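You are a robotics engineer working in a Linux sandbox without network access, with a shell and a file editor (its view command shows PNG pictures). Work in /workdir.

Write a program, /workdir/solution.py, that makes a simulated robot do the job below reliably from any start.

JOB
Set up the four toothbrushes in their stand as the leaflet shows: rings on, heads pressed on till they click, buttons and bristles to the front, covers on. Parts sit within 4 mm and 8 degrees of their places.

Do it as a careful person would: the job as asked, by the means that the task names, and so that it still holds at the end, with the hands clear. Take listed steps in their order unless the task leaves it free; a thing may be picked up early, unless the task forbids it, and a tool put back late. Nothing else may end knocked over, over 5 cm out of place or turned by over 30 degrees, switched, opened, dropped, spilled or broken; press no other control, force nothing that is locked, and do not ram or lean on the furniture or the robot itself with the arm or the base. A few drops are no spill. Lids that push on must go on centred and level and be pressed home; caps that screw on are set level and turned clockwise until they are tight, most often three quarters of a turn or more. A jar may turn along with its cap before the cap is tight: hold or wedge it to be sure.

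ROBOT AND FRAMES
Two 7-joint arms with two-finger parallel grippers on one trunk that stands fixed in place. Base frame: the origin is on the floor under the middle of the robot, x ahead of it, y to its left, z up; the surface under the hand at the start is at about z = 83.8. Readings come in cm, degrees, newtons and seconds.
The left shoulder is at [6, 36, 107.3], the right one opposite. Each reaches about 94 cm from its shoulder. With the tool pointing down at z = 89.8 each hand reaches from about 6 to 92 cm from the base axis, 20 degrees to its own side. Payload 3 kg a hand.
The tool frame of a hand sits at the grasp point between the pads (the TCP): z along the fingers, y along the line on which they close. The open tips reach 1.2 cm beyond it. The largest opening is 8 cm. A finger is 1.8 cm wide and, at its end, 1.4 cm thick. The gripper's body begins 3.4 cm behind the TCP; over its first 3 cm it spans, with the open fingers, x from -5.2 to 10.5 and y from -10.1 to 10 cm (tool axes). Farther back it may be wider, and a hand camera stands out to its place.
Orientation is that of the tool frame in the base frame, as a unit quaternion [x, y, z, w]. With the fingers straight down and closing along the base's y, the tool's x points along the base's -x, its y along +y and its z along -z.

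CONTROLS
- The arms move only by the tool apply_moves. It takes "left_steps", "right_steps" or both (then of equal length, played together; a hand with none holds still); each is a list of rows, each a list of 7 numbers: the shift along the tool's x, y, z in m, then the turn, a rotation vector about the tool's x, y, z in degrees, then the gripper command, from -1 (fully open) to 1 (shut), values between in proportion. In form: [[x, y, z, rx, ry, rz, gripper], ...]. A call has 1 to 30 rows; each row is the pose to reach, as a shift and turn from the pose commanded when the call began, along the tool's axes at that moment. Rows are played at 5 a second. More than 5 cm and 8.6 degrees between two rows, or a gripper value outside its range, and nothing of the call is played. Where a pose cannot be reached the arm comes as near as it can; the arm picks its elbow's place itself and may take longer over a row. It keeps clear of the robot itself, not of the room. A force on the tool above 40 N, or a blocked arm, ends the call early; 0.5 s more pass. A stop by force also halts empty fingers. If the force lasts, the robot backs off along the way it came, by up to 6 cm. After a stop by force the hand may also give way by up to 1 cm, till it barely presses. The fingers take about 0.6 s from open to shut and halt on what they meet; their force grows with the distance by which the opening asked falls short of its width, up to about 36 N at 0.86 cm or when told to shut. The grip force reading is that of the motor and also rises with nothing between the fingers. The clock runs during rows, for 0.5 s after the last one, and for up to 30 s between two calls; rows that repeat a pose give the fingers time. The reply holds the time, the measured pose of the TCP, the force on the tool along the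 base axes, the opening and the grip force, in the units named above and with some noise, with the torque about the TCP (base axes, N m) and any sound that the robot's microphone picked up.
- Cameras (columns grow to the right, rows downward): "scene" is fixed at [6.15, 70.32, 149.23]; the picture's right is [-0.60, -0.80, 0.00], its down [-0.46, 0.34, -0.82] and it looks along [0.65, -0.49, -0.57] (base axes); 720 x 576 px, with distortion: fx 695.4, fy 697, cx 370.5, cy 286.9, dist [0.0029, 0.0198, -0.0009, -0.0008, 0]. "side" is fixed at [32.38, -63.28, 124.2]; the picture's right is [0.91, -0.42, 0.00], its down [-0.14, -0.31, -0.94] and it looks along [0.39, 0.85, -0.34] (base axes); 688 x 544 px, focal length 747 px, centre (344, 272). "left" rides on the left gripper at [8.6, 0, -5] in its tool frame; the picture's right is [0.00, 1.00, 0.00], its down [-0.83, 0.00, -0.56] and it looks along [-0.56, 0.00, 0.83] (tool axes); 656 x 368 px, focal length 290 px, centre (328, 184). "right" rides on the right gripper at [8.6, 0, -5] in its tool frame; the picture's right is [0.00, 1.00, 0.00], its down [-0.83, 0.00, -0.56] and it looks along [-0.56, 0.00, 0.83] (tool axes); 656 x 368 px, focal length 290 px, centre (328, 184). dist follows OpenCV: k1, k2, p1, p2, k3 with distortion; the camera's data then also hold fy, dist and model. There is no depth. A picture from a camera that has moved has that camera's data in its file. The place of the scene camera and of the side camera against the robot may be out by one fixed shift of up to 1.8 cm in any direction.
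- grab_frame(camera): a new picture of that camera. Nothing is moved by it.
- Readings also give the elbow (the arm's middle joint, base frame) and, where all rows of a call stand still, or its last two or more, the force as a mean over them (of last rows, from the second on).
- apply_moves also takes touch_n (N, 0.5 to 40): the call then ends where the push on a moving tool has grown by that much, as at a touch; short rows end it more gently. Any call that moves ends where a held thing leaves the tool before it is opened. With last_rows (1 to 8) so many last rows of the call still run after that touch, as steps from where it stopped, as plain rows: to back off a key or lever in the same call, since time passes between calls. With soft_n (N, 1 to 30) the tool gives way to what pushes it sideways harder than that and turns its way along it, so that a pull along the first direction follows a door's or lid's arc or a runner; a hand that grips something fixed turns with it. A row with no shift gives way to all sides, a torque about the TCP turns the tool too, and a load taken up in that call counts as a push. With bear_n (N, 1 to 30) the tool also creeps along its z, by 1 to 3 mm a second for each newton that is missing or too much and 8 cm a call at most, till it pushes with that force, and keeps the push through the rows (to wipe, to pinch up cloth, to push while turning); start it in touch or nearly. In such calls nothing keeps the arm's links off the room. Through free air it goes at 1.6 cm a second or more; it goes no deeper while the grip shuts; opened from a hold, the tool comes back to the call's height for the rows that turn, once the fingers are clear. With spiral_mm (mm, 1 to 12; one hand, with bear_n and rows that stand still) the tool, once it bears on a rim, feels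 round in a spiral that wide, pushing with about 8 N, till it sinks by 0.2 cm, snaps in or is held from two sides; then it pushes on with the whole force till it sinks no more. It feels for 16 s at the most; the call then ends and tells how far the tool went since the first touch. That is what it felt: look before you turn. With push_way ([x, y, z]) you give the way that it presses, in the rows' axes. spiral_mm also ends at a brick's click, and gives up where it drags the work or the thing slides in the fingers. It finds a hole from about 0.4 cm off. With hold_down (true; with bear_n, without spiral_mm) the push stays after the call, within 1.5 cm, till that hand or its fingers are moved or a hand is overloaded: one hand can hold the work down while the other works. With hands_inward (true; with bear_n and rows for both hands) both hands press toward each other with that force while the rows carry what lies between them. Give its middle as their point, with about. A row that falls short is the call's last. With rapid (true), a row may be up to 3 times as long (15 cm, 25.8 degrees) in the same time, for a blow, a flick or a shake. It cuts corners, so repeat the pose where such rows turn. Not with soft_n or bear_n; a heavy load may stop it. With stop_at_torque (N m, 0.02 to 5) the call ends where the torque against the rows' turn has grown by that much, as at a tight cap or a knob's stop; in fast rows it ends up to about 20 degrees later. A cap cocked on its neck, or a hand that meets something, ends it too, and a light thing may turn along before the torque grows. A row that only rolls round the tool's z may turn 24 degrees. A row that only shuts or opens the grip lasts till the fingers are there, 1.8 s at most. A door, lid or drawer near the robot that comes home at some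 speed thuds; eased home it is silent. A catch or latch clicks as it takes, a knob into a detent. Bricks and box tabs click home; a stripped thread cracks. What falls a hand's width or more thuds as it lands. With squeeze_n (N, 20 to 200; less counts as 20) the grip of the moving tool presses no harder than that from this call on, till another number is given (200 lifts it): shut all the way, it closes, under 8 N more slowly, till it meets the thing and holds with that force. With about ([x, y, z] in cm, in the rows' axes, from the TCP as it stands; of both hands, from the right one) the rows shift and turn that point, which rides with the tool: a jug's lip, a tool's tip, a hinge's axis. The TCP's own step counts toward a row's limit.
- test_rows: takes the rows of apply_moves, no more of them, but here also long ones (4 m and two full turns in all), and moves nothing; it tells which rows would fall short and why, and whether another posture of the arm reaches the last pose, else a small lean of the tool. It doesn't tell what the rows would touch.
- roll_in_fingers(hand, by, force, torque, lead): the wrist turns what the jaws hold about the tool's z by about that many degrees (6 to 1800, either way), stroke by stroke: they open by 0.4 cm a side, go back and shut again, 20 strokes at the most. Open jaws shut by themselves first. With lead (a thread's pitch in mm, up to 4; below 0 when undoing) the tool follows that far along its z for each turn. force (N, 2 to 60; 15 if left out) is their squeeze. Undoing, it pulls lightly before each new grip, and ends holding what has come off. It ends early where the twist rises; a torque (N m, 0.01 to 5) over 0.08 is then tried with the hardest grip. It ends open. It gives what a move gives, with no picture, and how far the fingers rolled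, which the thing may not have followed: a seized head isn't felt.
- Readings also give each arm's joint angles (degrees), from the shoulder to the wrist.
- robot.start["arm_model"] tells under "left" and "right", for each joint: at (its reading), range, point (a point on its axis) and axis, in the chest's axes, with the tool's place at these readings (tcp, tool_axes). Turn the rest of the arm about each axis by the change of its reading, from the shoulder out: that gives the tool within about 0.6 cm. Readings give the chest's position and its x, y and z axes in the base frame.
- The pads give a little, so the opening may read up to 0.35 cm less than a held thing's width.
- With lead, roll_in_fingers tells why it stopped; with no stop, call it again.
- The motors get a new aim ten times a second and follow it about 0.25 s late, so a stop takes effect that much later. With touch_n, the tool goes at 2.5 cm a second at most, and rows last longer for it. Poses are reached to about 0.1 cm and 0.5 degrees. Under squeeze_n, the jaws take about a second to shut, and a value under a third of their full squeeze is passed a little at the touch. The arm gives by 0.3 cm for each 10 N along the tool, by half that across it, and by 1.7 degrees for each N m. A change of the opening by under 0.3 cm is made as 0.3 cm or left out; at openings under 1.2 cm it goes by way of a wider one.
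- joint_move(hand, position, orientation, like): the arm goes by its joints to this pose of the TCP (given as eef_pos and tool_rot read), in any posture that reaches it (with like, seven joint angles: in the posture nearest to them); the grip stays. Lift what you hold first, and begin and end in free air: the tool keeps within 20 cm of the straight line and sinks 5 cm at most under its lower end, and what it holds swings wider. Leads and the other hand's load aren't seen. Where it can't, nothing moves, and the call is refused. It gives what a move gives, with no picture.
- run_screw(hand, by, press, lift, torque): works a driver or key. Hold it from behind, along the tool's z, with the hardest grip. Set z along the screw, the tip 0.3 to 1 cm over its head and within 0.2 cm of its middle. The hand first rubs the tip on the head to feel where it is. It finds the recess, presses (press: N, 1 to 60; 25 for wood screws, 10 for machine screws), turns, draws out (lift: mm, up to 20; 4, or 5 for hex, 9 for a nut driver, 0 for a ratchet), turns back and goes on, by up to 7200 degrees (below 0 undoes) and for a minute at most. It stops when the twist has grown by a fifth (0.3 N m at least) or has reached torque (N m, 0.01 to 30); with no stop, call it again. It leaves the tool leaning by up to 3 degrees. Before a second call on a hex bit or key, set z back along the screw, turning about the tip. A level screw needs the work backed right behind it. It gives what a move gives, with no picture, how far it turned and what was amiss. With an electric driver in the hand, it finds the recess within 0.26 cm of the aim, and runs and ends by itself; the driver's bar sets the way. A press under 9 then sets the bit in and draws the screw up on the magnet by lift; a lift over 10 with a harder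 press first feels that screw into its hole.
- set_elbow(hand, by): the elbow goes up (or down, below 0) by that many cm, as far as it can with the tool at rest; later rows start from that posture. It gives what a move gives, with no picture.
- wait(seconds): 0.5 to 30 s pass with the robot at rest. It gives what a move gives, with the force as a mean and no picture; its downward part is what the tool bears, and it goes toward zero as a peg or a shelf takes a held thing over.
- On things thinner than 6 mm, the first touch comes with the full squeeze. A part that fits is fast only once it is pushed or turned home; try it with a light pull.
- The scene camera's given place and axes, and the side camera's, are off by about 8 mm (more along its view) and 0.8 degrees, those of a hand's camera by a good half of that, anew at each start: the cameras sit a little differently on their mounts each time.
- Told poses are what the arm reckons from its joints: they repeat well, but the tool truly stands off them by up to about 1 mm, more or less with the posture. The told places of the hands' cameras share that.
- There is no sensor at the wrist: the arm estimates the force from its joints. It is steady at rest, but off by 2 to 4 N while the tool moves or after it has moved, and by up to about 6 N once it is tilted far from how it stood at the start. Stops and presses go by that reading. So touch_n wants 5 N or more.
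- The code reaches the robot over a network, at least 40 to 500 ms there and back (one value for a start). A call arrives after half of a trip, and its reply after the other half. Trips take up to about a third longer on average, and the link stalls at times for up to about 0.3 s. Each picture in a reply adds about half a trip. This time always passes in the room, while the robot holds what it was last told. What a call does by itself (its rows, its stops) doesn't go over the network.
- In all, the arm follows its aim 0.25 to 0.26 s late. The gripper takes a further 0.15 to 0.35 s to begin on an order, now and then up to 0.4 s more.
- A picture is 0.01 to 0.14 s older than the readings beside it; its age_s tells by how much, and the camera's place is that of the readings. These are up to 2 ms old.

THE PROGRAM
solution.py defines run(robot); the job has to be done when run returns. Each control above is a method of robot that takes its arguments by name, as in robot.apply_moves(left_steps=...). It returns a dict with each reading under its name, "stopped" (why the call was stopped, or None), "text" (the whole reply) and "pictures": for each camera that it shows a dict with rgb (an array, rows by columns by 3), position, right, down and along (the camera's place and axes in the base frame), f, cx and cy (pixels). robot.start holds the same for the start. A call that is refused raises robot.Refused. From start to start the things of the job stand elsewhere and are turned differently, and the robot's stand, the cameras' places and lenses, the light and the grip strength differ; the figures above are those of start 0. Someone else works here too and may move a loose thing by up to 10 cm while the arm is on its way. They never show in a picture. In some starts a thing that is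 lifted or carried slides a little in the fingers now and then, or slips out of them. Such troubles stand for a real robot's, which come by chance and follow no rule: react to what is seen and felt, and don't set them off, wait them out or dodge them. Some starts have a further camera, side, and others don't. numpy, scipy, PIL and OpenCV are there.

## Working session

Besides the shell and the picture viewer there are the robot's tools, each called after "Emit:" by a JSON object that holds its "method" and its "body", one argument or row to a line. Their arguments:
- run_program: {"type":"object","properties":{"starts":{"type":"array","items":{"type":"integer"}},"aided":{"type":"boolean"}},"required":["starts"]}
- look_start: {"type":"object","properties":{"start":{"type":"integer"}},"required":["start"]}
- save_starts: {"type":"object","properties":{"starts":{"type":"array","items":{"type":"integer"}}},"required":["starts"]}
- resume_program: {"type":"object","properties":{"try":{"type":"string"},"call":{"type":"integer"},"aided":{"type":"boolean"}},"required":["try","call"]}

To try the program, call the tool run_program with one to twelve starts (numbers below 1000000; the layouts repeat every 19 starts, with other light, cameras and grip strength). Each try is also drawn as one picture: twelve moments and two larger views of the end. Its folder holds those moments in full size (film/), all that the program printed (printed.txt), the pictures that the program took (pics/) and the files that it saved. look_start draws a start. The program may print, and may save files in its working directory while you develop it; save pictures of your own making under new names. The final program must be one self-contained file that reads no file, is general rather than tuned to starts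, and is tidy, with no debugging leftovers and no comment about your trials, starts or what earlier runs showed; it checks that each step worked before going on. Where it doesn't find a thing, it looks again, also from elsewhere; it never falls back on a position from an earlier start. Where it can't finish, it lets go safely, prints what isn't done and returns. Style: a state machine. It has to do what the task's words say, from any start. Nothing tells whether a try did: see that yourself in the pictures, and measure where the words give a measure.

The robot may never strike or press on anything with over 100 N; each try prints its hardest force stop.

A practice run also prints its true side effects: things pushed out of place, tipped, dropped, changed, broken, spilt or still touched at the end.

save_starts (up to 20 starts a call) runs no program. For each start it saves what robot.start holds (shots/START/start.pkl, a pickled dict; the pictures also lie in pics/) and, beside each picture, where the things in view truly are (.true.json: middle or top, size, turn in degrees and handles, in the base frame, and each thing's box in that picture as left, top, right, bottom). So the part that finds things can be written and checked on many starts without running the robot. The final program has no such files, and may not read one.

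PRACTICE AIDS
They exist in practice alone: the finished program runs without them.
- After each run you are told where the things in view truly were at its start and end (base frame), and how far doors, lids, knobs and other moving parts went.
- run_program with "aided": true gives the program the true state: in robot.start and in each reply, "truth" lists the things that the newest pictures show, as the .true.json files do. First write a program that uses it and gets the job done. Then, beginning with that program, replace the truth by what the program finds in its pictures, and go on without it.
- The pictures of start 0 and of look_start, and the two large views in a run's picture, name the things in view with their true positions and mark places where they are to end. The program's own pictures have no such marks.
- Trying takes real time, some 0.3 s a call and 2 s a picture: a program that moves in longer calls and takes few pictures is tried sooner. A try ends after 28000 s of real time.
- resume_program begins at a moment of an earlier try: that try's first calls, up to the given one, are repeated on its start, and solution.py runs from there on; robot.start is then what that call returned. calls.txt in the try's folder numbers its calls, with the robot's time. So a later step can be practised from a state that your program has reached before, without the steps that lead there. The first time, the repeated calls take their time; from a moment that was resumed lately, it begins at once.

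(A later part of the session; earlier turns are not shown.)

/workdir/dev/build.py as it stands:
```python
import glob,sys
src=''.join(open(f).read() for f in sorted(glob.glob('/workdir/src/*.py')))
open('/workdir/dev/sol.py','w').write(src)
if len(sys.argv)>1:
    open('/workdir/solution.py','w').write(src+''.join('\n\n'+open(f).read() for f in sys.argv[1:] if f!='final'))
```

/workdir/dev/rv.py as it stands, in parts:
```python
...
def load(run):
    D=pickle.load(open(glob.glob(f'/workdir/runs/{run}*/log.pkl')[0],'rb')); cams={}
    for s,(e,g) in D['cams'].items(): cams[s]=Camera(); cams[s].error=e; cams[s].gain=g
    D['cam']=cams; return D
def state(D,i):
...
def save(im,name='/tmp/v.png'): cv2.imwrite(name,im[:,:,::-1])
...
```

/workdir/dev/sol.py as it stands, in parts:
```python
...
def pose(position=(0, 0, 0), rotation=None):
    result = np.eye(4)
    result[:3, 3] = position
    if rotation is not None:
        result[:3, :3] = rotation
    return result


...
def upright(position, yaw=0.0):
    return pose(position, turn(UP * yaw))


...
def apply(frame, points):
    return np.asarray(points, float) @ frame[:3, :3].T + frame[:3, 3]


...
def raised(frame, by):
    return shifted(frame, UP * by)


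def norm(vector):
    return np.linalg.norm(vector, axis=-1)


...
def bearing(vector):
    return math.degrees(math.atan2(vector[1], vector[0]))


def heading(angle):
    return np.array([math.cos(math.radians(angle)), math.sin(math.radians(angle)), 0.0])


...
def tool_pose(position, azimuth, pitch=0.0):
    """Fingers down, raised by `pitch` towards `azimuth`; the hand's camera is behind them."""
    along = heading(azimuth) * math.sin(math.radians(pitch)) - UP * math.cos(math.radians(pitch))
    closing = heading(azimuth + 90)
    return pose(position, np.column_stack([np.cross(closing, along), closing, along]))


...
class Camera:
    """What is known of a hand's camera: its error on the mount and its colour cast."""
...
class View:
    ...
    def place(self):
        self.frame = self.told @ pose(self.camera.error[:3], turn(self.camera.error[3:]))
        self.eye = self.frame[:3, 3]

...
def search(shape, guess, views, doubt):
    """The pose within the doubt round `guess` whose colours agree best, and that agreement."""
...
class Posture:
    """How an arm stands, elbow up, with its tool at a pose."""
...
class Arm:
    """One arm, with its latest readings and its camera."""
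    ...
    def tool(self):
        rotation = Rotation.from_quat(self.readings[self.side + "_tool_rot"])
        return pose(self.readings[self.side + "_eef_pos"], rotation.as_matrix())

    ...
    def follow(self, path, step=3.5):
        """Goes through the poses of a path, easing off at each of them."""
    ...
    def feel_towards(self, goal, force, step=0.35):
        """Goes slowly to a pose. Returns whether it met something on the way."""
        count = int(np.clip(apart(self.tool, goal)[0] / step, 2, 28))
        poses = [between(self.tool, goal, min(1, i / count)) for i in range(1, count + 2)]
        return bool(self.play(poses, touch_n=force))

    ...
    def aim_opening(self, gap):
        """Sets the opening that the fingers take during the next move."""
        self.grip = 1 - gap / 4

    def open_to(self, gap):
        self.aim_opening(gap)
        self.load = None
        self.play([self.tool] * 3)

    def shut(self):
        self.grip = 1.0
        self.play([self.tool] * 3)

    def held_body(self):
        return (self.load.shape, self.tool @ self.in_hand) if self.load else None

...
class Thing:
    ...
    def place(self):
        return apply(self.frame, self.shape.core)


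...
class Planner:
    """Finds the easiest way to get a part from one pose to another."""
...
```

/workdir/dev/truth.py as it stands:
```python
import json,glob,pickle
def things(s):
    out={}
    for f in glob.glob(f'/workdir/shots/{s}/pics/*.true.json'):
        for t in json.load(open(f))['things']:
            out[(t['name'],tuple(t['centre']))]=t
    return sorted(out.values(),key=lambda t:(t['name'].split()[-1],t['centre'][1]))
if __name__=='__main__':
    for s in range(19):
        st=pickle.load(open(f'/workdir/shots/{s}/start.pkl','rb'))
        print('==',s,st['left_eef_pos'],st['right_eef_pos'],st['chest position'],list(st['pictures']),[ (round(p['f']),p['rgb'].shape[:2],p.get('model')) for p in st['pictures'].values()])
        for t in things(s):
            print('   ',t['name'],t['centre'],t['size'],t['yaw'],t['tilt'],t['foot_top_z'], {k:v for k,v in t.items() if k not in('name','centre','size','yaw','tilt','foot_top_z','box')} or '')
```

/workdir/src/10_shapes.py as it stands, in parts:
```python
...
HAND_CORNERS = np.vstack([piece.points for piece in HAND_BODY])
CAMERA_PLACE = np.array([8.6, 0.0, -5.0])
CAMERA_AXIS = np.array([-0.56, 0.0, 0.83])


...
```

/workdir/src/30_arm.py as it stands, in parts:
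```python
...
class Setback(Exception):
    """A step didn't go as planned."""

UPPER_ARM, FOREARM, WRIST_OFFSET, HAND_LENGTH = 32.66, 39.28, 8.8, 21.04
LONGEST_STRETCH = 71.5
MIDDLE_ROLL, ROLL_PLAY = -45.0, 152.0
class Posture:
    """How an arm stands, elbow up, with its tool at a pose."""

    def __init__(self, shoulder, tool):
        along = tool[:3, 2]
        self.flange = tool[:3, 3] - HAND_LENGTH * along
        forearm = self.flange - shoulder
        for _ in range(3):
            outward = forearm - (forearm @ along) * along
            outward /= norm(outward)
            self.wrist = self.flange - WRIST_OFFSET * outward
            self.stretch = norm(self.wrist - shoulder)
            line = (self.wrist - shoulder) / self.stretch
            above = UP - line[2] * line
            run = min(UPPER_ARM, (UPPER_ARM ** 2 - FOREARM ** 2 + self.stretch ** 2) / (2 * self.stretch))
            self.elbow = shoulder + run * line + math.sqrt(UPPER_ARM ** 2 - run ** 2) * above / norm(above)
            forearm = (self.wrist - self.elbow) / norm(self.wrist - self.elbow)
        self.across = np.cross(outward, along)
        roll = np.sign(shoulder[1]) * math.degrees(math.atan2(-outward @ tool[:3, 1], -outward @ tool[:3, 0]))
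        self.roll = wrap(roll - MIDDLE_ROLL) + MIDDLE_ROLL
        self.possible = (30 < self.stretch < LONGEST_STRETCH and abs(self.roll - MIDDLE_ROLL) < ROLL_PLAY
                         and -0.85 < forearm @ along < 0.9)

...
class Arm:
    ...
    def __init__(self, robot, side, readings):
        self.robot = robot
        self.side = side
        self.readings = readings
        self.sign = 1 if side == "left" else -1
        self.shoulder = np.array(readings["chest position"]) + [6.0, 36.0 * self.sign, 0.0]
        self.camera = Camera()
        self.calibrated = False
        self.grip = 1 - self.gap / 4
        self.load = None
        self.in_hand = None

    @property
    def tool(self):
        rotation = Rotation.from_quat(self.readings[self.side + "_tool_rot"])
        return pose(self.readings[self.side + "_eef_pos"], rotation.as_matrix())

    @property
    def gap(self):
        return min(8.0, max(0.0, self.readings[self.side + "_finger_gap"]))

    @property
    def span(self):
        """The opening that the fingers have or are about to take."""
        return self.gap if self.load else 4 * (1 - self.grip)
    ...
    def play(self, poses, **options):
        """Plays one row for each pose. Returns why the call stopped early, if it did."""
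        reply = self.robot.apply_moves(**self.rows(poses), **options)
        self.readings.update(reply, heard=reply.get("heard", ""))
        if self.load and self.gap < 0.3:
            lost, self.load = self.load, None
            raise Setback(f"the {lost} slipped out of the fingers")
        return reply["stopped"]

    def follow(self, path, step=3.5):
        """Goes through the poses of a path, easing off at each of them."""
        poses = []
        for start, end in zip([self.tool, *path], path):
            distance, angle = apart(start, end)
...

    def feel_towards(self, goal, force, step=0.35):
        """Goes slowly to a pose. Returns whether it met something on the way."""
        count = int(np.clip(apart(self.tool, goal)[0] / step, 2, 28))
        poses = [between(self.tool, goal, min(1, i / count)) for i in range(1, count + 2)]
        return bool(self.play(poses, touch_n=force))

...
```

```bash
cd /workdir && cat runs/018_start6/dev.txt | cut -c1-220 | head -50
```

```text
  survey
== call 256 t=548 cpu=2 cover at [ 72.5  -23.22  84.59] -> 2 right side -180 pitch 30 cost 3.1
    sight_loose #0 cover d [ 0.09  0.1  -0.02] -0 err [0.09 0.08 0.03] 1 lean 0.4/0
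      play t=567.4 {'touch_n': 6} n=13 at [ 72.64 -23.16  87.12] left [ 0.04 -0.04  0.06] F [-1.6  0.3  0.5] gap 3.83 heard '' 
      REACH right row 21 (row 21: joint 1 at its end (1 is at the shoulder); short by 1.2 cm and 1.0 degrees) [163.7, -71.9, -90.5, 66.7, -63.1, 68.3, -20.8] [37.21, -36.5, 116.99]
time: 575.4
left_eef_pos: [48.06, 48.0, 111.83]
left_tool_rot: [-0.001, 1.0, 0.0, -0.002]
left_ft_force: [-1.0, -0.4, -1.3]
left_moment: [0.18, -0.12, -0.04]
left_finger_gap: 3.13
left_finger_force: 0.0
left_joint angles: [-10.7, -21.1, -4.7, 133.7, -1.9, 67.6, -14.2]
left_elbow: [2.3, 35.98, 139.71]
right_eef_pos: [75.8, 3.55, 110.06]
right_tool_rot: [-0.559, 0.788, 0.148, 0.213]
right_ft_force: [-3.0, 1.4, 0.2]
right_moment: [-0.07, -0.07, -0.25]
right_finger_gap: 2.2
right_finger_force: 40.6
right_joint angles: [163.7, -71.9, -90.5, 66.7, -63.1, 68.3, -20.8]
right_elbow: [37.21, -36.5, 116.99]
right hand out of reach, approached as far as the arm can: row 21 (row 21: joint 1 at its end (1 is at the shoulder); short by 1.2 cm and 1.0 degrees)
right joints allow a turn about the tool's z of: [140.0, -180.0]
chest position: [0.02, 0.03, 107.29]
chest axes: [[1.0, -0.0001, 0.0], [0.0001, 1.0, -0.0001], [0.0, 0.0001, 1.0]]
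      play t=575.4 {} n=24 at [ 75.8    3.55 110.06] left [-0.18 -1.6   2.07] F [-3.   1.4  0.2] gap 2.2 heard '' 
  !! carry Setback("the right arm didn't get through: None")
  recover
      REACH right row 1 (row 1: joint 1 at its end (1 is at the shoulder); short by 1.3 cm and 0.0 degrees) [163.8, -71.6, -90.4, 66.2, -62.8, 68.7, -21.0] [37.1, -36.38, 117.21]
time: 576.4
left_eef_pos: [48.04, 48.0, 111.83]
left_tool_rot: [-0.001, 1.0, 0.001, -0.002]
left_ft_force: [-0.9, -0.5, -1.1]
left_moment: [0.18, -0.12, -0.05]
left_finger_gap: 3.13
left_finger_force: 0.1
left_joint angles: [-10.7, -21.1, -4.7, 133.7, -1.9, 67.6, -14.2]
left_elbow: [2.18, 36.01, 139.7]
right_eef_pos: [75.86, 3.42, 110.42]
right_tool_rot: [-0.559, 0.788, 0.148, 0.213]
right_ft_force: [-2.2, -0.7, 0.2]
right_moment: [0.07, -0.16, -0.15]
right_finger_gap: 2.2
right_finger_force: 40.2
right_joint angles: [163.8, -71.6, -90.4, 66.2, -62.8, 68.7, -21.0]
right_elbow: [37.1, -36.38, 117.21]
right hand out of reach, approached as far as the arm can: row 1 (row 1: joint 1 at its end (1 is at the shoulder); short by 1.3 cm and 0.0 degrees)
right joints allow a turn about the tool's z of: [140.0, -180.0]
chest position: [0.01, 0.02, 107.29]
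```

```bash
cd /workdir && export OMP_NUM_THREADS=1
cat > dev/t6.py <<'E'
import sys; sys.path.insert(0,'/workdir/dev')
from rv import *
ims=[];cases=[]
for run in sorted(glob.glob('/workdir/runs/01[56]_*')):
    D=load(run.split('/')[-1]) if False else None
    D=pickle.load(open(run+'/log.pkl','rb')); D['cam']={}
    for s,(e,g) in D['cams'].items(): c=Camera(); c.error=e; c.gain=g; D['cam'][s]=c
    for i,l in enumerate(D['log']):
        if l['state']=='align' and any(k=='head' for k,_,_ in l['loads'].values()):
            R,a,v=state(D,i); f=a.held_body()[1]
            t=[t for t in l['truth'] if 'head' in t['name'] and norm(np.array(t['centre'])-apply(f,(0,0,3.6)))<1]
            cases.append((run.split('/')[-1],i,l,D['cams'],D['backdrop'],t[0]['yaw']-90 if t else None))
            ims.append(np.clip(v.rgb[300:,270:400]*400,0,255).astype(np.uint8))
pickle.dump(cases,open('/workdir/dev/heads.pkl','wb'))
while len(ims)%9: ims.append(ims[0]*0)
save(np.vstack([np.hstack(ims[i:i+9]) for i in range(0,len(ims),9)])); print(len(cases))
E
python3 dev/t6.py
```

```text
41
```

View /tmp/v.png

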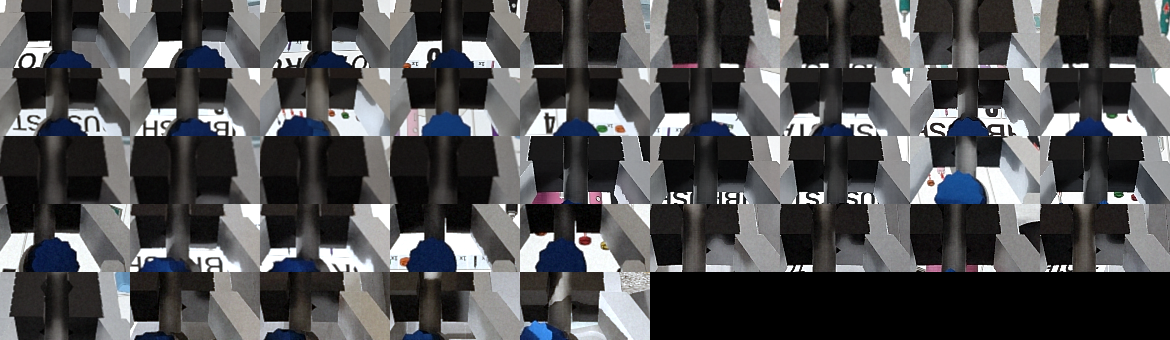

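```bash
cd /workdir && cat > /tmp/exp2.py <<'E'
np.set_printoptions(precision=2, suppress=True, linewidth=200)
def run(robot):
    r = dict(robot.start); F=open("dev.txt","w")
    arm = Arm(robot, "left", r); other = Arm(robot, "right", r)
    other.follow([tool_pose((62,-50,112),0)])
    def head():
        T = robot.grab_frame(camera="left")["truth"]
        t = min([t for t in T if "head" in t["name"]], key=lambda t: norm(np.array(t["centre"][:2])-[72,-13.7]))
        return t
    arm.aim_opening(3.4)
    arm.follow([tool_pose((68,-10,112),-10,30), tool_pose((72,-13.7,96),-10,30)])
    for pitch, top, dx, side in [(30,4.6,0,-10),(30,4.7,0,-10),(30,4.8,0,-10),(30,4.9,0,-10),(30,4.6,-0.15,-10),(30,4.7,-0.15,-10),(30,4.8,-0.15,-10),(30,4.5,-0.15,-10),(30,4.4,-0.15,10),(30,4.3,-0.15,0),
                                 (30,4.8,0.15,-10),(30,4.7,0.3,-10),(30,4.8,0.3,0),(30,4.9,0.3,0),(30,4.6,0.2,-25),(30,4.6,0.2,20),(25,4.7,-0.15,0),(25,4.8,-0.15,-10),(25,4.6,0,20),(30,4.5,0.2,-35),(30,4.2,0.2,0)]:
        t = head(); f = upright([72.0,-13.7,84.6], t["yaw"]-90)
        goal = f @ tool_pose((-dx,0,top),180+side,pitch)
        if not Posture(arm.shoulder, raised(goal,4)).possible: print("skip",pitch,top,dx,side,t["yaw"],file=F); continue
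        arm.follow([raised(goal,4)]); arm.feel_towards(goal,6); at = arm.tool[:3,3]-goal[:3,3]; arm.shut(); g=arm.gap
        arm.follow([raised(arm.tool,0.8)]); u = head(); arm.follow([goal]); arm.open_to(3.4); arm.follow([raised(goal,4)]); w=head()
        print(pitch,top,dx,side,"off",at,"gap",g,"yaw",t["yaw"],"turn",u["yaw"]-t["yaw"],"tilt",u["tilt"],"after",w["yaw"]-t["yaw"],w["centre"],file=F,flush=True)
E
python3 dev/build.py /tmp/exp2.py
```

```text
(no output)
```

Emit:
{"method": "run_program", "body": {
  "starts": [7],
  "aided": true
}}

```text
start 7: the program ran to its end; ended at 251 s after 215 calls; force stops 0; side effects: none; picture: runs/019_start7/film.png
truly, at the start (base frame, cm): toothbrush stand middle [74.7, 5.2, 85.6], turned -87.0 degrees; teal toothbrush handle middle [71.9, 30.4, 92.0], turned -85.0 degrees; yellow marker ring middle [62.3, 36.2, 85.0], turned -85.0 degrees; blue brush cover middle [63.0, -13.7, 85.8], turned -90.0 degrees; black toothbrush handle middle [70.6, 43.6, 92.0], turned -85.0 degrees; red marker ring middle [63.5, 23.0, 85.0], turned -85.0 degrees; blue brush cover middle [61.4, -18.5, 85.8], turned 78.0 degrees; pink toothbrush handle middle [72.5, 23.9, 92.0], turned -85.0 degrees; green marker ring middle [61.7, 42.7, 85.0], turned -85.0 degrees; blue brush cover middle [63.1, -26.9, 85.8], turned -90.0 degrees; purple toothbrush handle middle [71.2, 37.0, 92.0], turned -85.0 degrees; orange marker ring middle [62.9, 29.6, 85.0], turned -85.0 degrees; blue brush cover middle [63.1, -33.5, 85.8], turned -90.0 degrees; white brush head middle [72.0, -13.7, 88.2], turned -90.0 degrees; white brush head middle [72.0, -20.4, 88.2], turned -50.0 degrees; white brush head middle [72.0, -26.9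, 88.2], turned -120.0 degrees
truly, at the end (base frame, cm): toothbrush stand middle [74.7, 5.2, 85.6], turned -87.0 degrees; teal toothbrush handle middle [71.9, 30.4, 92.0], turned -85.0 degrees; yellow marker ring middle [62.3, 36.2, 85.0], turned -85.0 degrees; blue brush cover middle [62.7, -13.7, 85.8], turned -89.0 degrees; black toothbrush handle middle [70.6, 43.6, 92.0], turned -85.0 degrees; red marker ring middle [63.5, 23.0, 85.0], turned -85.0 degrees; blue brush cover middle [61.2, -18.5, 85.8], turned 79.0 degrees; pink toothbrush handle middle [72.5, 23.9, 92.0], turned -85.0 degrees; green marker ring middle [61.7, 42.7, 85.0], turned -85.0 degrees; blue brush cover middle [63.0, -26.9, 85.8], turned -89.0 degrees; purple toothbrush handle middle [71.2, 37.0, 92.0], turned -85.0 degrees; orange marker ring middle [62.9, 29.6, 85.0], turned -85.0 degrees; blue brush cover middle [63.1, -33.5, 85.8], turned -89.0 degrees; white brush head middle [71.6, -13.5, 88.2], turned -114.0 degrees; white brush head middle [71.7, -20.2, 88.2], turned -50.0 degrees; white brush head middle [71.8, -26.6, 88.2], turned -118.0 degrees
```

```bash
cd /workdir && cat runs/019_start7/dev.txt
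```

```text
30 4.6 0 -10 off [-0.05  0.08  0.05] gap 0.69 yaw -90.0 turn 1.0 tilt 0 after 1.0 [72.0, -13.7, 88.2]
30 4.7 0 -10 off [-0.02  0.08  0.02] gap 0.72 yaw -89.0 turn 0.0 tilt 0 after -1.0 [71.9, -13.7, 88.2]
30 4.8 0 -10 off [ 0.03  0.05 -0.04] gap 0.72 yaw -90.0 turn 0.0 tilt 1 after -4.0 [71.9, -13.7, 88.2]
30 4.9 0 -10 off [-0.03 -0.02  0.03] gap 1.41 yaw -94.0 turn -1.0 tilt 0 after -1.0 [72.0, -13.7, 88.2]
30 4.6 -0.15 -10 off [-0.05 -0.08  0.04] gap 0.72 yaw -95.0 turn -2.0 tilt 1 after -2.0 [71.9, -13.7, 88.2]
30 4.7 -0.15 -10 off [0.02 0.02 0.05] gap 0.72 yaw -97.0 turn 0.0 tilt 0 after -3.0 [71.9, -13.7, 88.2]
30 4.8 -0.15 -10 off [ 0.04 -0.06 -0.02] gap 0.66 yaw -100.0 turn 11.0 tilt 1 after 4.0 [71.9, -13.7, 88.2]
30 4.5 -0.15 -10 off [-0.02 -0.03 -0.07] gap 0.72 yaw -96.0 turn -1.0 tilt 0 after -1.0 [71.9, -13.8, 88.2]
30 4.4 -0.15 10 off [ 0.04  0.06 -0.1 ] gap 0.78 yaw -97.0 turn 1.0 tilt 1 after 1.0 [71.9, -13.8, 88.2]
30 4.3 -0.15 0 off [0.02 0.02 0.03] gap 0.78 yaw -96.0 turn 0.0 tilt 1 after 0.0 [71.9, -13.7, 88.2]
30 4.8 0.15 -10 off [-0.07 -0.02 -0.06] gap 0.69 yaw -96.0 turn 1.0 tilt 0 after -5.0 [72.0, -13.7, 88.2]
30 4.7 0.3 -10 off [-0.02 -0.06  0.04] gap 0.72 yaw -101.0 turn -5.0 tilt 1 after -4.0 [71.9, -13.6, 88.2]
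30 4.8 0.3 0 off [ 0.07 -0.03 -0.04] gap 0.72 yaw -105.0 turn -1.0 tilt 1 after 0.0 [71.8, -13.6, 88.2]
30 4.9 0.3 0 off [-0.01 -0.12 -0.01] gap 0.72 yaw -105.0 turn 2.0 tilt 1 after 2.0 [71.7, -13.6, 88.2]
30 4.6 0.2 -25 off [ 0.04 -0.07 -0.01] gap 0.66 yaw -103.0 turn -4.0 tilt 1 after -3.0 [71.9, -13.5, 88.2]
30 4.6 0.2 20 off [-0.06  0.01  0.01] gap 0.69 yaw -106.0 turn -5.0 tilt 1 after -5.0 [71.8, -13.7, 88.2]
25 4.7 -0.15 0 off [ 0.01 -0.02 -0.01] gap 0.72 yaw -111.0 turn 0.0 tilt 0 after 0.0 [71.8, -13.7, 88.2]
25 4.8 -0.15 -10 off [-0.05 -0.01 -0.03] gap 0.69 yaw -111.0 turn 1.0 tilt 1 after -7.0 [71.9, -13.6, 88.2]
25 4.6 0 20 off [0.02 0.02 0.03] gap 0.69 yaw -118.0 turn 0.0 tilt 0 after 0.0 [71.8, -13.7, 88.2]
30 4.5 0.2 -35 off [-0.01 -0.04  0.05] gap 0.72 yaw -118.0 turn 5.0 tilt 1 after 5.0 [71.9, -13.3, 88.2]
30 4.2 0.2 0 off [-0.02  0.03  0.04] gap 0.72 yaw -113.0 turn 1.0 tilt 1 after -1.0 [71.6, -13.5, 88.2]
```

```bash
cd /workdir
cat > /tmp/st2.py <<'E'
import re,glob,collections,numpy as np
S=collections.defaultdict(list)
for f in sorted(glob.glob('/workdir/runs/01[56]_*/dev.txt')):
    cur=None;after=False
    for l in open(f):
        m=re.match(r'== call (\d+) t=\S+ cpu=\S+ (.*?) at ',l)
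        if m: cur=m[2].split()[-1]; continue
        m=re.search(r'(sight_\w+) #(\d+) (.*?) (?:s (\S+)/\d+ )?d .*err \[(.*?)\] (\S+) lean',l)
        if m: S[m[1],m[3] if 'ring' not in m[3] else 'ring',cur].append((float(m[6]),float(m[4] or 0),*map(float,m[5].split()),f.split('/')[-2][4:]+'#'+m[2]))
for k,v in sorted(S.items()):
    a=np.array([x[:5] for x in v]); w=v[np.abs(a[:,0]).argmax()]
    print(k,len(v),'yaw rms %.1f max %.0f %s'%(np.sqrt((a[:,0]**2).mean()),w[0],w[5]),'support min %.2f'%a[:,1].min(),'z %.2f+-%.2f'%(a[:,4].mean(),a[:,4].std()))
E
python3 /tmp/st2.py
```

```text
('sight_fitted', 'black handle', 'handle') 14 yaw rms 0.8 max 2 start9#20 support min 0.72 z 0.01+-0.02
('sight_fitted', 'black handle', 'head') 10 yaw rms 0.8 max -1 start1#42 support min 0.75 z 0.03+-0.01
('sight_fitted', 'black handle', 'ring') 10 yaw rms 1.2 max 2 start1#32 support min 0.67 z 0.02+-0.02
('sight_fitted', 'cover', 'cover') 33 yaw rms 0.6 max -1 start1#58 support min 0.78 z -0.11+-0.02
('sight_fitted', 'head', 'cover') 25 yaw rms 1.2 max 3 start3#55 support min 0.73 z -0.02+-0.04
('sight_fitted', 'head', 'head') 27 yaw rms 1.3 max -3 start7#54 support min 0.78 z -0.06+-0.05
('sight_fitted', 'pink handle', 'handle') 13 yaw rms 1.1 max -3 start9#17 support min 0.78 z 0.02+-0.03
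('sight_fitted', 'pink handle', 'head') 9 yaw rms 0.5 max 1 start10#43 support min 0.85 z 0.04+-0.02
('sight_fitted', 'pink handle', 'ring') 14 yaw rms 1.9 max 5 start18#30 support min 0.83 z 0.05+-0.03
('sight_fitted', 'purple handle', 'handle') 13 yaw rms 0.7 max 2 start9#14 support min 0.80 z 0.01+-0.04
('sight_fitted', 'purple handle', 'head') 9 yaw rms 0.7 max 2 start9#37 support min 0.80 z 0.03+-0.02
('sight_fitted', 'purple handle', 'ring') 10 yaw rms 1.0 max 2 start9#25 support min 0.78 z 0.04+-0.03
('sight_fitted', 'ring', 'ring') 39 yaw rms 0.0 max -0 start0#26 support min 0.74 z -0.05+-0.02
('sight_fitted', 'stand', 'handle') 52 yaw rms 0.4 max 1 start10#19 support min 0.65 z -0.03+-0.03
('sight_fitted', 'teal handle', 'handle') 11 yaw rms 0.9 max -2 start8#23 support min 0.78 z 0.01+-0.02
('sight_fitted', 'teal handle', 'head') 10 yaw rms 0.6 max -1 start1#39 support min 0.71 z 0.02+-0.02
('sight_fitted', 'teal handle', 'ring') 9 yaw rms 0.7 max -1 start1#36 support min 0.73 z 0.03+-0.02
('sight_held', 'black handle', 'handle') 14 yaw rms 0.7 max 2 start9#19 support min 0.56 z -0.03+-0.04
('sight_held', 'cover', 'cover') 34 yaw rms 0.7 max -2 start1#51 support min 0.68 z -0.03+-0.04
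('sight_held', 'head', 'head') 30 yaw rms 3.9 max -14 start7#52 support min 0.68 z -0.03+-0.05
('sight_held', 'pink handle', 'handle') 13 yaw rms 0.8 max -2 start9#16 support min 0.67 z -0.05+-0.02
('sight_held', 'purple handle', 'handle') 13 yaw rms 0.5 max -1 start1#13 support min 0.72 z -0.04+-0.05
('sight_held', 'ring', 'ring') 44 yaw rms 0.0 max 0 start0#25 support min 0.18 z -0.01+-0.05
('sight_held', 'teal handle', 'handle') 12 yaw rms 0.6 max -1 start1#22 support min 0.65 z -0.06+-0.04
('sight_loose', 'black handle', 'handle') 14 yaw rms 0.4 max 1 start5#12 support min 0.00 z 0.03+-0.02
('sight_loose', 'cover', 'cover') 35 yaw rms 0.6 max -1 start1#50 support min 0.00 z 0.02+-0.02
('sight_loose', 'head', 'head') 29 yaw rms 1.1 max 2 start1#38 support min 0.00 z -0.02+-0.02
('sight_loose', 'pink handle', 'handle') 13 yaw rms 1.1 max -3 start9#15 support min 0.00 z 0.06+-0.03
('sight_loose', 'purple handle', 'handle') 13 yaw rms 0.7 max -1 start0#21 support min 0.00 z 0.04+-0.03
('sight_loose', 'ring', 'ring') 44 yaw rms 0.0 max -0 start0#24 support min 0.00 z -0.02+-0.03
('sight_loose', 'teal handle', 'handle') 14 yaw rms 0.9 max 1 start0#15 support min 0.00 z 0.05+-0.02
```

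```bash
cd /workdir && cp -r src dev/src_ctx3
python3 - <<'E'
import re
def sub(path, old, new, count=1):
    s=open(path).read(); assert s.count(old)>=1, (path, old); open(path,'w').write(s.replace(old,new,count))
# ---- shapes
sub('src/10_shapes.py','''CAMERA_PLACE = np.array([8.6, 0.0, -5.0])
CAMERA_AXIS = np.array([-0.56, 0.0, 0.83])
''','')
# ---- arm
sub('src/30_arm.py','''UPPER_ARM, FOREARM, WRIST_OFFSET, HAND_LENGTH = 32.66, 39.28, 8.8, 21.04
''','''UPPER_ARM, ELBOW_OFFSET, FOREARM, WRIST_OFFSET, HAND_LENGTH = 32.66, 8.25, 39.28, 8.8, 21.04
''')
sub('src/30_arm.py','''    """How an arm stands, elbow up, with its tool at a pose."""
''','''    """How an arm stands, elbow up, with its tool at a pose.

    With a `lean` below 0 the upper arm leans back, and the shoulder may swing round to its stop.
    """
''')
sub('src/30_arm.py','''        self.across = np.cross(outward, along)
''','''        self.across = np.cross(outward, along)
        self.lean = (self.elbow - shoulder) @ heading(bearing(line)) - ELBOW_OFFSET
''')
sub('src/30_arm.py','''        self.calibrated = False
''','''        self.calibrated = False
        self.first_joints = list(readings[side + "_joint angles"])
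''')
sub('src/30_arm.py','''    @property
    def force(self):
        return np.array(self.readings[self.side + "_ft_force"])

''','')
sub('src/30_arm.py','''        if self.load and self.gap < 0.3:
            lost, self.load = self.load, None
            raise Setback(f"the {lost} slipped out of the fingers")
        return reply["stopped"]

    def follow(self, path, step=3.5):
        """Goes through the poses of a path, easing off at each of them."""
        poses = []
''','''        if self.load and self.gap < 0.2:
            lost, self.load = self.load, None
            raise Setback(f"the {lost} slipped out of the fingers")
        if self.load and "left the tool" in (reply["stopped"] or ""):
            raise Setback(f"the {self.load} slid in the fingers")
        return reply["stopped"]

    def follow(self, path):
        """Goes through the poses of a path, easing off at each of them, and slowly with a load."""
        poses, step = [], 1.2 if self.load else 3.5
''')
sub('src/30_arm.py','''    def feel_towards(self''','''    def twisted(self):
        """Whether the elbow has wandered far from its usual place."""
        return norm(Posture(self.shoulder, self.tool).elbow - self.readings[self.side + "_elbow"]) > 12

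    def untwist(self, goal):
        """Goes through free air to a pose, into the posture that the arm had at first."""
        self.readings.update(self.robot.joint_move(
            hand=self.side, position=goal[:3, 3].tolist(),
            orientation=Rotation.from_matrix(goal[:3, :3]).as_quat().tolist(), like=self.first_joints))

    def feel_towards(self''')
E
cat > /tmp/p.py <<'E'
import sys; sys.path.insert(0,'/workdir/dev')
from util import *
sh=np.array([6,36,107.3])
for name,t in [('start l',tool_pose((62.46,21.26,116.3),0)),('start r',tool_pose((58,25,117),0)),('old park',tool_pose((48,48,111.8),0)),('park',tool_pose((62,52,110),0)),('park64',tool_pose((64,52,110),0)),('park -10',tool_pose((60,52,110),0,-15)),('vp',tool_pose((63,40,108.8),-20)),('insp',tool_pose((62,10,108),0,25)),('insp2',tool_pose((66,20,108),0,25))]:
    p=Posture(sh,t); print(name,round(p.lean,1),round(p.stretch,1))
E
python3 dev/build.py; OMP_NUM_THREADS=1 python3 /tmp/p.py; cat dev/t5.py | head -50; cat dev/util.py | head -40
```

```text
start l 2.0 57.9
start r -3.1 54.0
old park -12.0 43.2
park 2.6 54.8
park64 4.4 56.6
park -10 5.7 58.7
vp 1.8 53.3
insp 1.0 48.6
insp2 1.0 48.4
import sys; sys.path.insert(0,'/workdir/dev')
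from util import *
from truth import things
class FA:
    span=property(lambda s:s.gap)
    def __init__(s,side):
        s.side=side; s.sign=1 if side=='left' else -1; s.shoulder=np.array([6,36*s.sign,107.3]); s.load=None; s.gap=8
        s.tool=tool_pose((48,48*s.sign,112),0)
def mkroom(s):
    T=things(s); R=Room()
    for t in T:
        k=t['name'].split()[-1]; c={'head':'bristle','stand':'white'}.get(k,t['name'].split()[0])
        th=Thing(k,c,tframe(t))
        if k=='stand': R.stand=th
        else: R.parts.append(th)
    H=sorted(R.loose('head'),key=lambda p:p.frame[1,3])
    if len(H)==3:
        R.parts.append(Thing('head','bristle',upright(H[0].frame[:3,3]+(H[1].frame[:3,3]-H[2].frame[:3,3]),YAW4)))
    R.note_posts()
    xm=max(apply(t.frame,t.shape.corners)[:,0].max() for t in R.things())
    n=np.array([-.866,0,.5]); R.backdrop=(n,-n@[xm+4,0,83.8])
    x0=min(t.frame[0,3] for t in R.parts)
    g=np.array([[x,y,83.8] for x in np.arange(x0-2,xm,1.6) for y in np.arange(-20,60,1.6)])
    P=np.array([p.frame[:3,3] for p in R.parts])
    R.bare_counter=g[(norm(g[:,None]-P).min(1)>6)&np.array([R.stand.shape.distance(apply(inverse(R.stand.frame),p[None]+[0,0,1]))>1 for p in g])]
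    return R
YAW4=180
def dbg(R,a,goal):
    O=Obstacles(R)
    for t in (a.tool,goal):
        P=Posture(a.shoulder,t); print('   ',t[:3,3],bearing(t[:3,1])-90,'stretch',P.stretch,'roll',P.roll,P.possible,'clear',O.in_passing(a,t),P.distance(O.points))
if __name__=='__main__':
  for s in map(int,sys.argv[1:]):
    R=mkroom(s); A=[FA('left'),FA('right')]; out=[]; t0=time.time()
    while R.open_steps():
        kind=R.open_steps()[0][0]; m=Planner(R,A).next_move(kind,[sl for k,sl in R.open_steps() if k==kind])
        if not m: out.append(kind+' NONE'); break
        a=m.arm; o=[x for x in A if x is not a][0]; o.tool=FA(o.side).tool; p=m.part; g=m.grip; a.gap=g.opening; fl=''
        hov=raised(p.frame@m.grasp,g.hover)
        r=find_route(R,a,hov,Obstacles(R).top+3)
        if not r: fl+='!go'; dbg(R,a,hov)
        R.parts.remove(p); a.load=p; a.in_hand=inverse(m.grasp); a.gap=g.width; a.tool=raised(p.frame@m.grasp,3.2)
        d=m.target; goal=m.before_target()
        r=find_route(R,a,goal,0)
        if not r: fl+='!carry'; dbg(R,a,goal)
        else: fl+=f" ^{r[0][2,3]-max(goal[2,3],a.tool[2,3]):.0f}"
        a.load=None; a.tool=raised(d@m.grasp,g.hover); p.frame=d; p.slot=m.slot; R.parts.append(p)
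        side=bearing(m.grasp[:3,1])-90; pit=math.degrees(math.asin(m.grasp[:3,2]@heading(side)))
        out.append(f"{kind[:2]}{'R' if m.slot is None else m.slot}{a.side[0]} {wrap(side-180):.0f}/{pit:.0f} c{m.cost:.0f}{fl}")
        if len(out)>26: break
import sys,pickle,glob,time; sys.path.insert(0,'/workdir/dev')
import sol
from sol import *
from mont import mont
np.set_printoptions(precision=3,suppress=True,linewidth=170)
def toolof(l,h): return pose(l[h+'_eef_pos'],Rotation.from_quat(l[h+'_tool_rot']).as_matrix())
def mkview(l,cams): h=l['cam']; return View(l['pictures'][h],cams[h],toolof(l,h),l[h+'_finger_gap'])
def tframe(t): return upright([t['centre'][0],t['centre'][1],t['foot_top_z'][0]],t['yaw']-90)
def tshape(t):
    n=t['name']; c=n.split()[0]
    return shape_of(n.split()[-1],{'head':'bristle','stand':'white'}.get(n.split()[-1],c))
def draw(view,items,scale=4,pad=14,others=(),size=None):
    P=[];ok=[]
    for shape,frame in items:
        pts,px,nr,inner,outer=outline(view,shape,frame,others)
        if len(px):
            o,w=edge_candidates(view,px,nr,inner,outer,2); P.append(px); ok.append(((np.abs(o)<1)&(w>.15)).any(1))
    if not P: return np.zeros((50,50,3),np.uint8)
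    P=np.vstack(P); ok=np.concatenate(ok)
    a=np.maximum(P.min(0).astype(int)-pad,0); b=np.minimum(P.max(0).astype(int)+pad,view.size)
    if size: scale=size/max(b-a)
    im=cv2.resize(view.raw[a[1]:b[1],a[0]:b[0]],None,fx=scale,fy=scale,interpolation=cv2.INTER_CUBIC)
    for p,k in zip((P-a+.5)*scale-.5,ok): cv2.circle(im,tuple(np.round(p).astype(int)),1,(0,255,0) if k else (255,0,0),-1)
    return im
```

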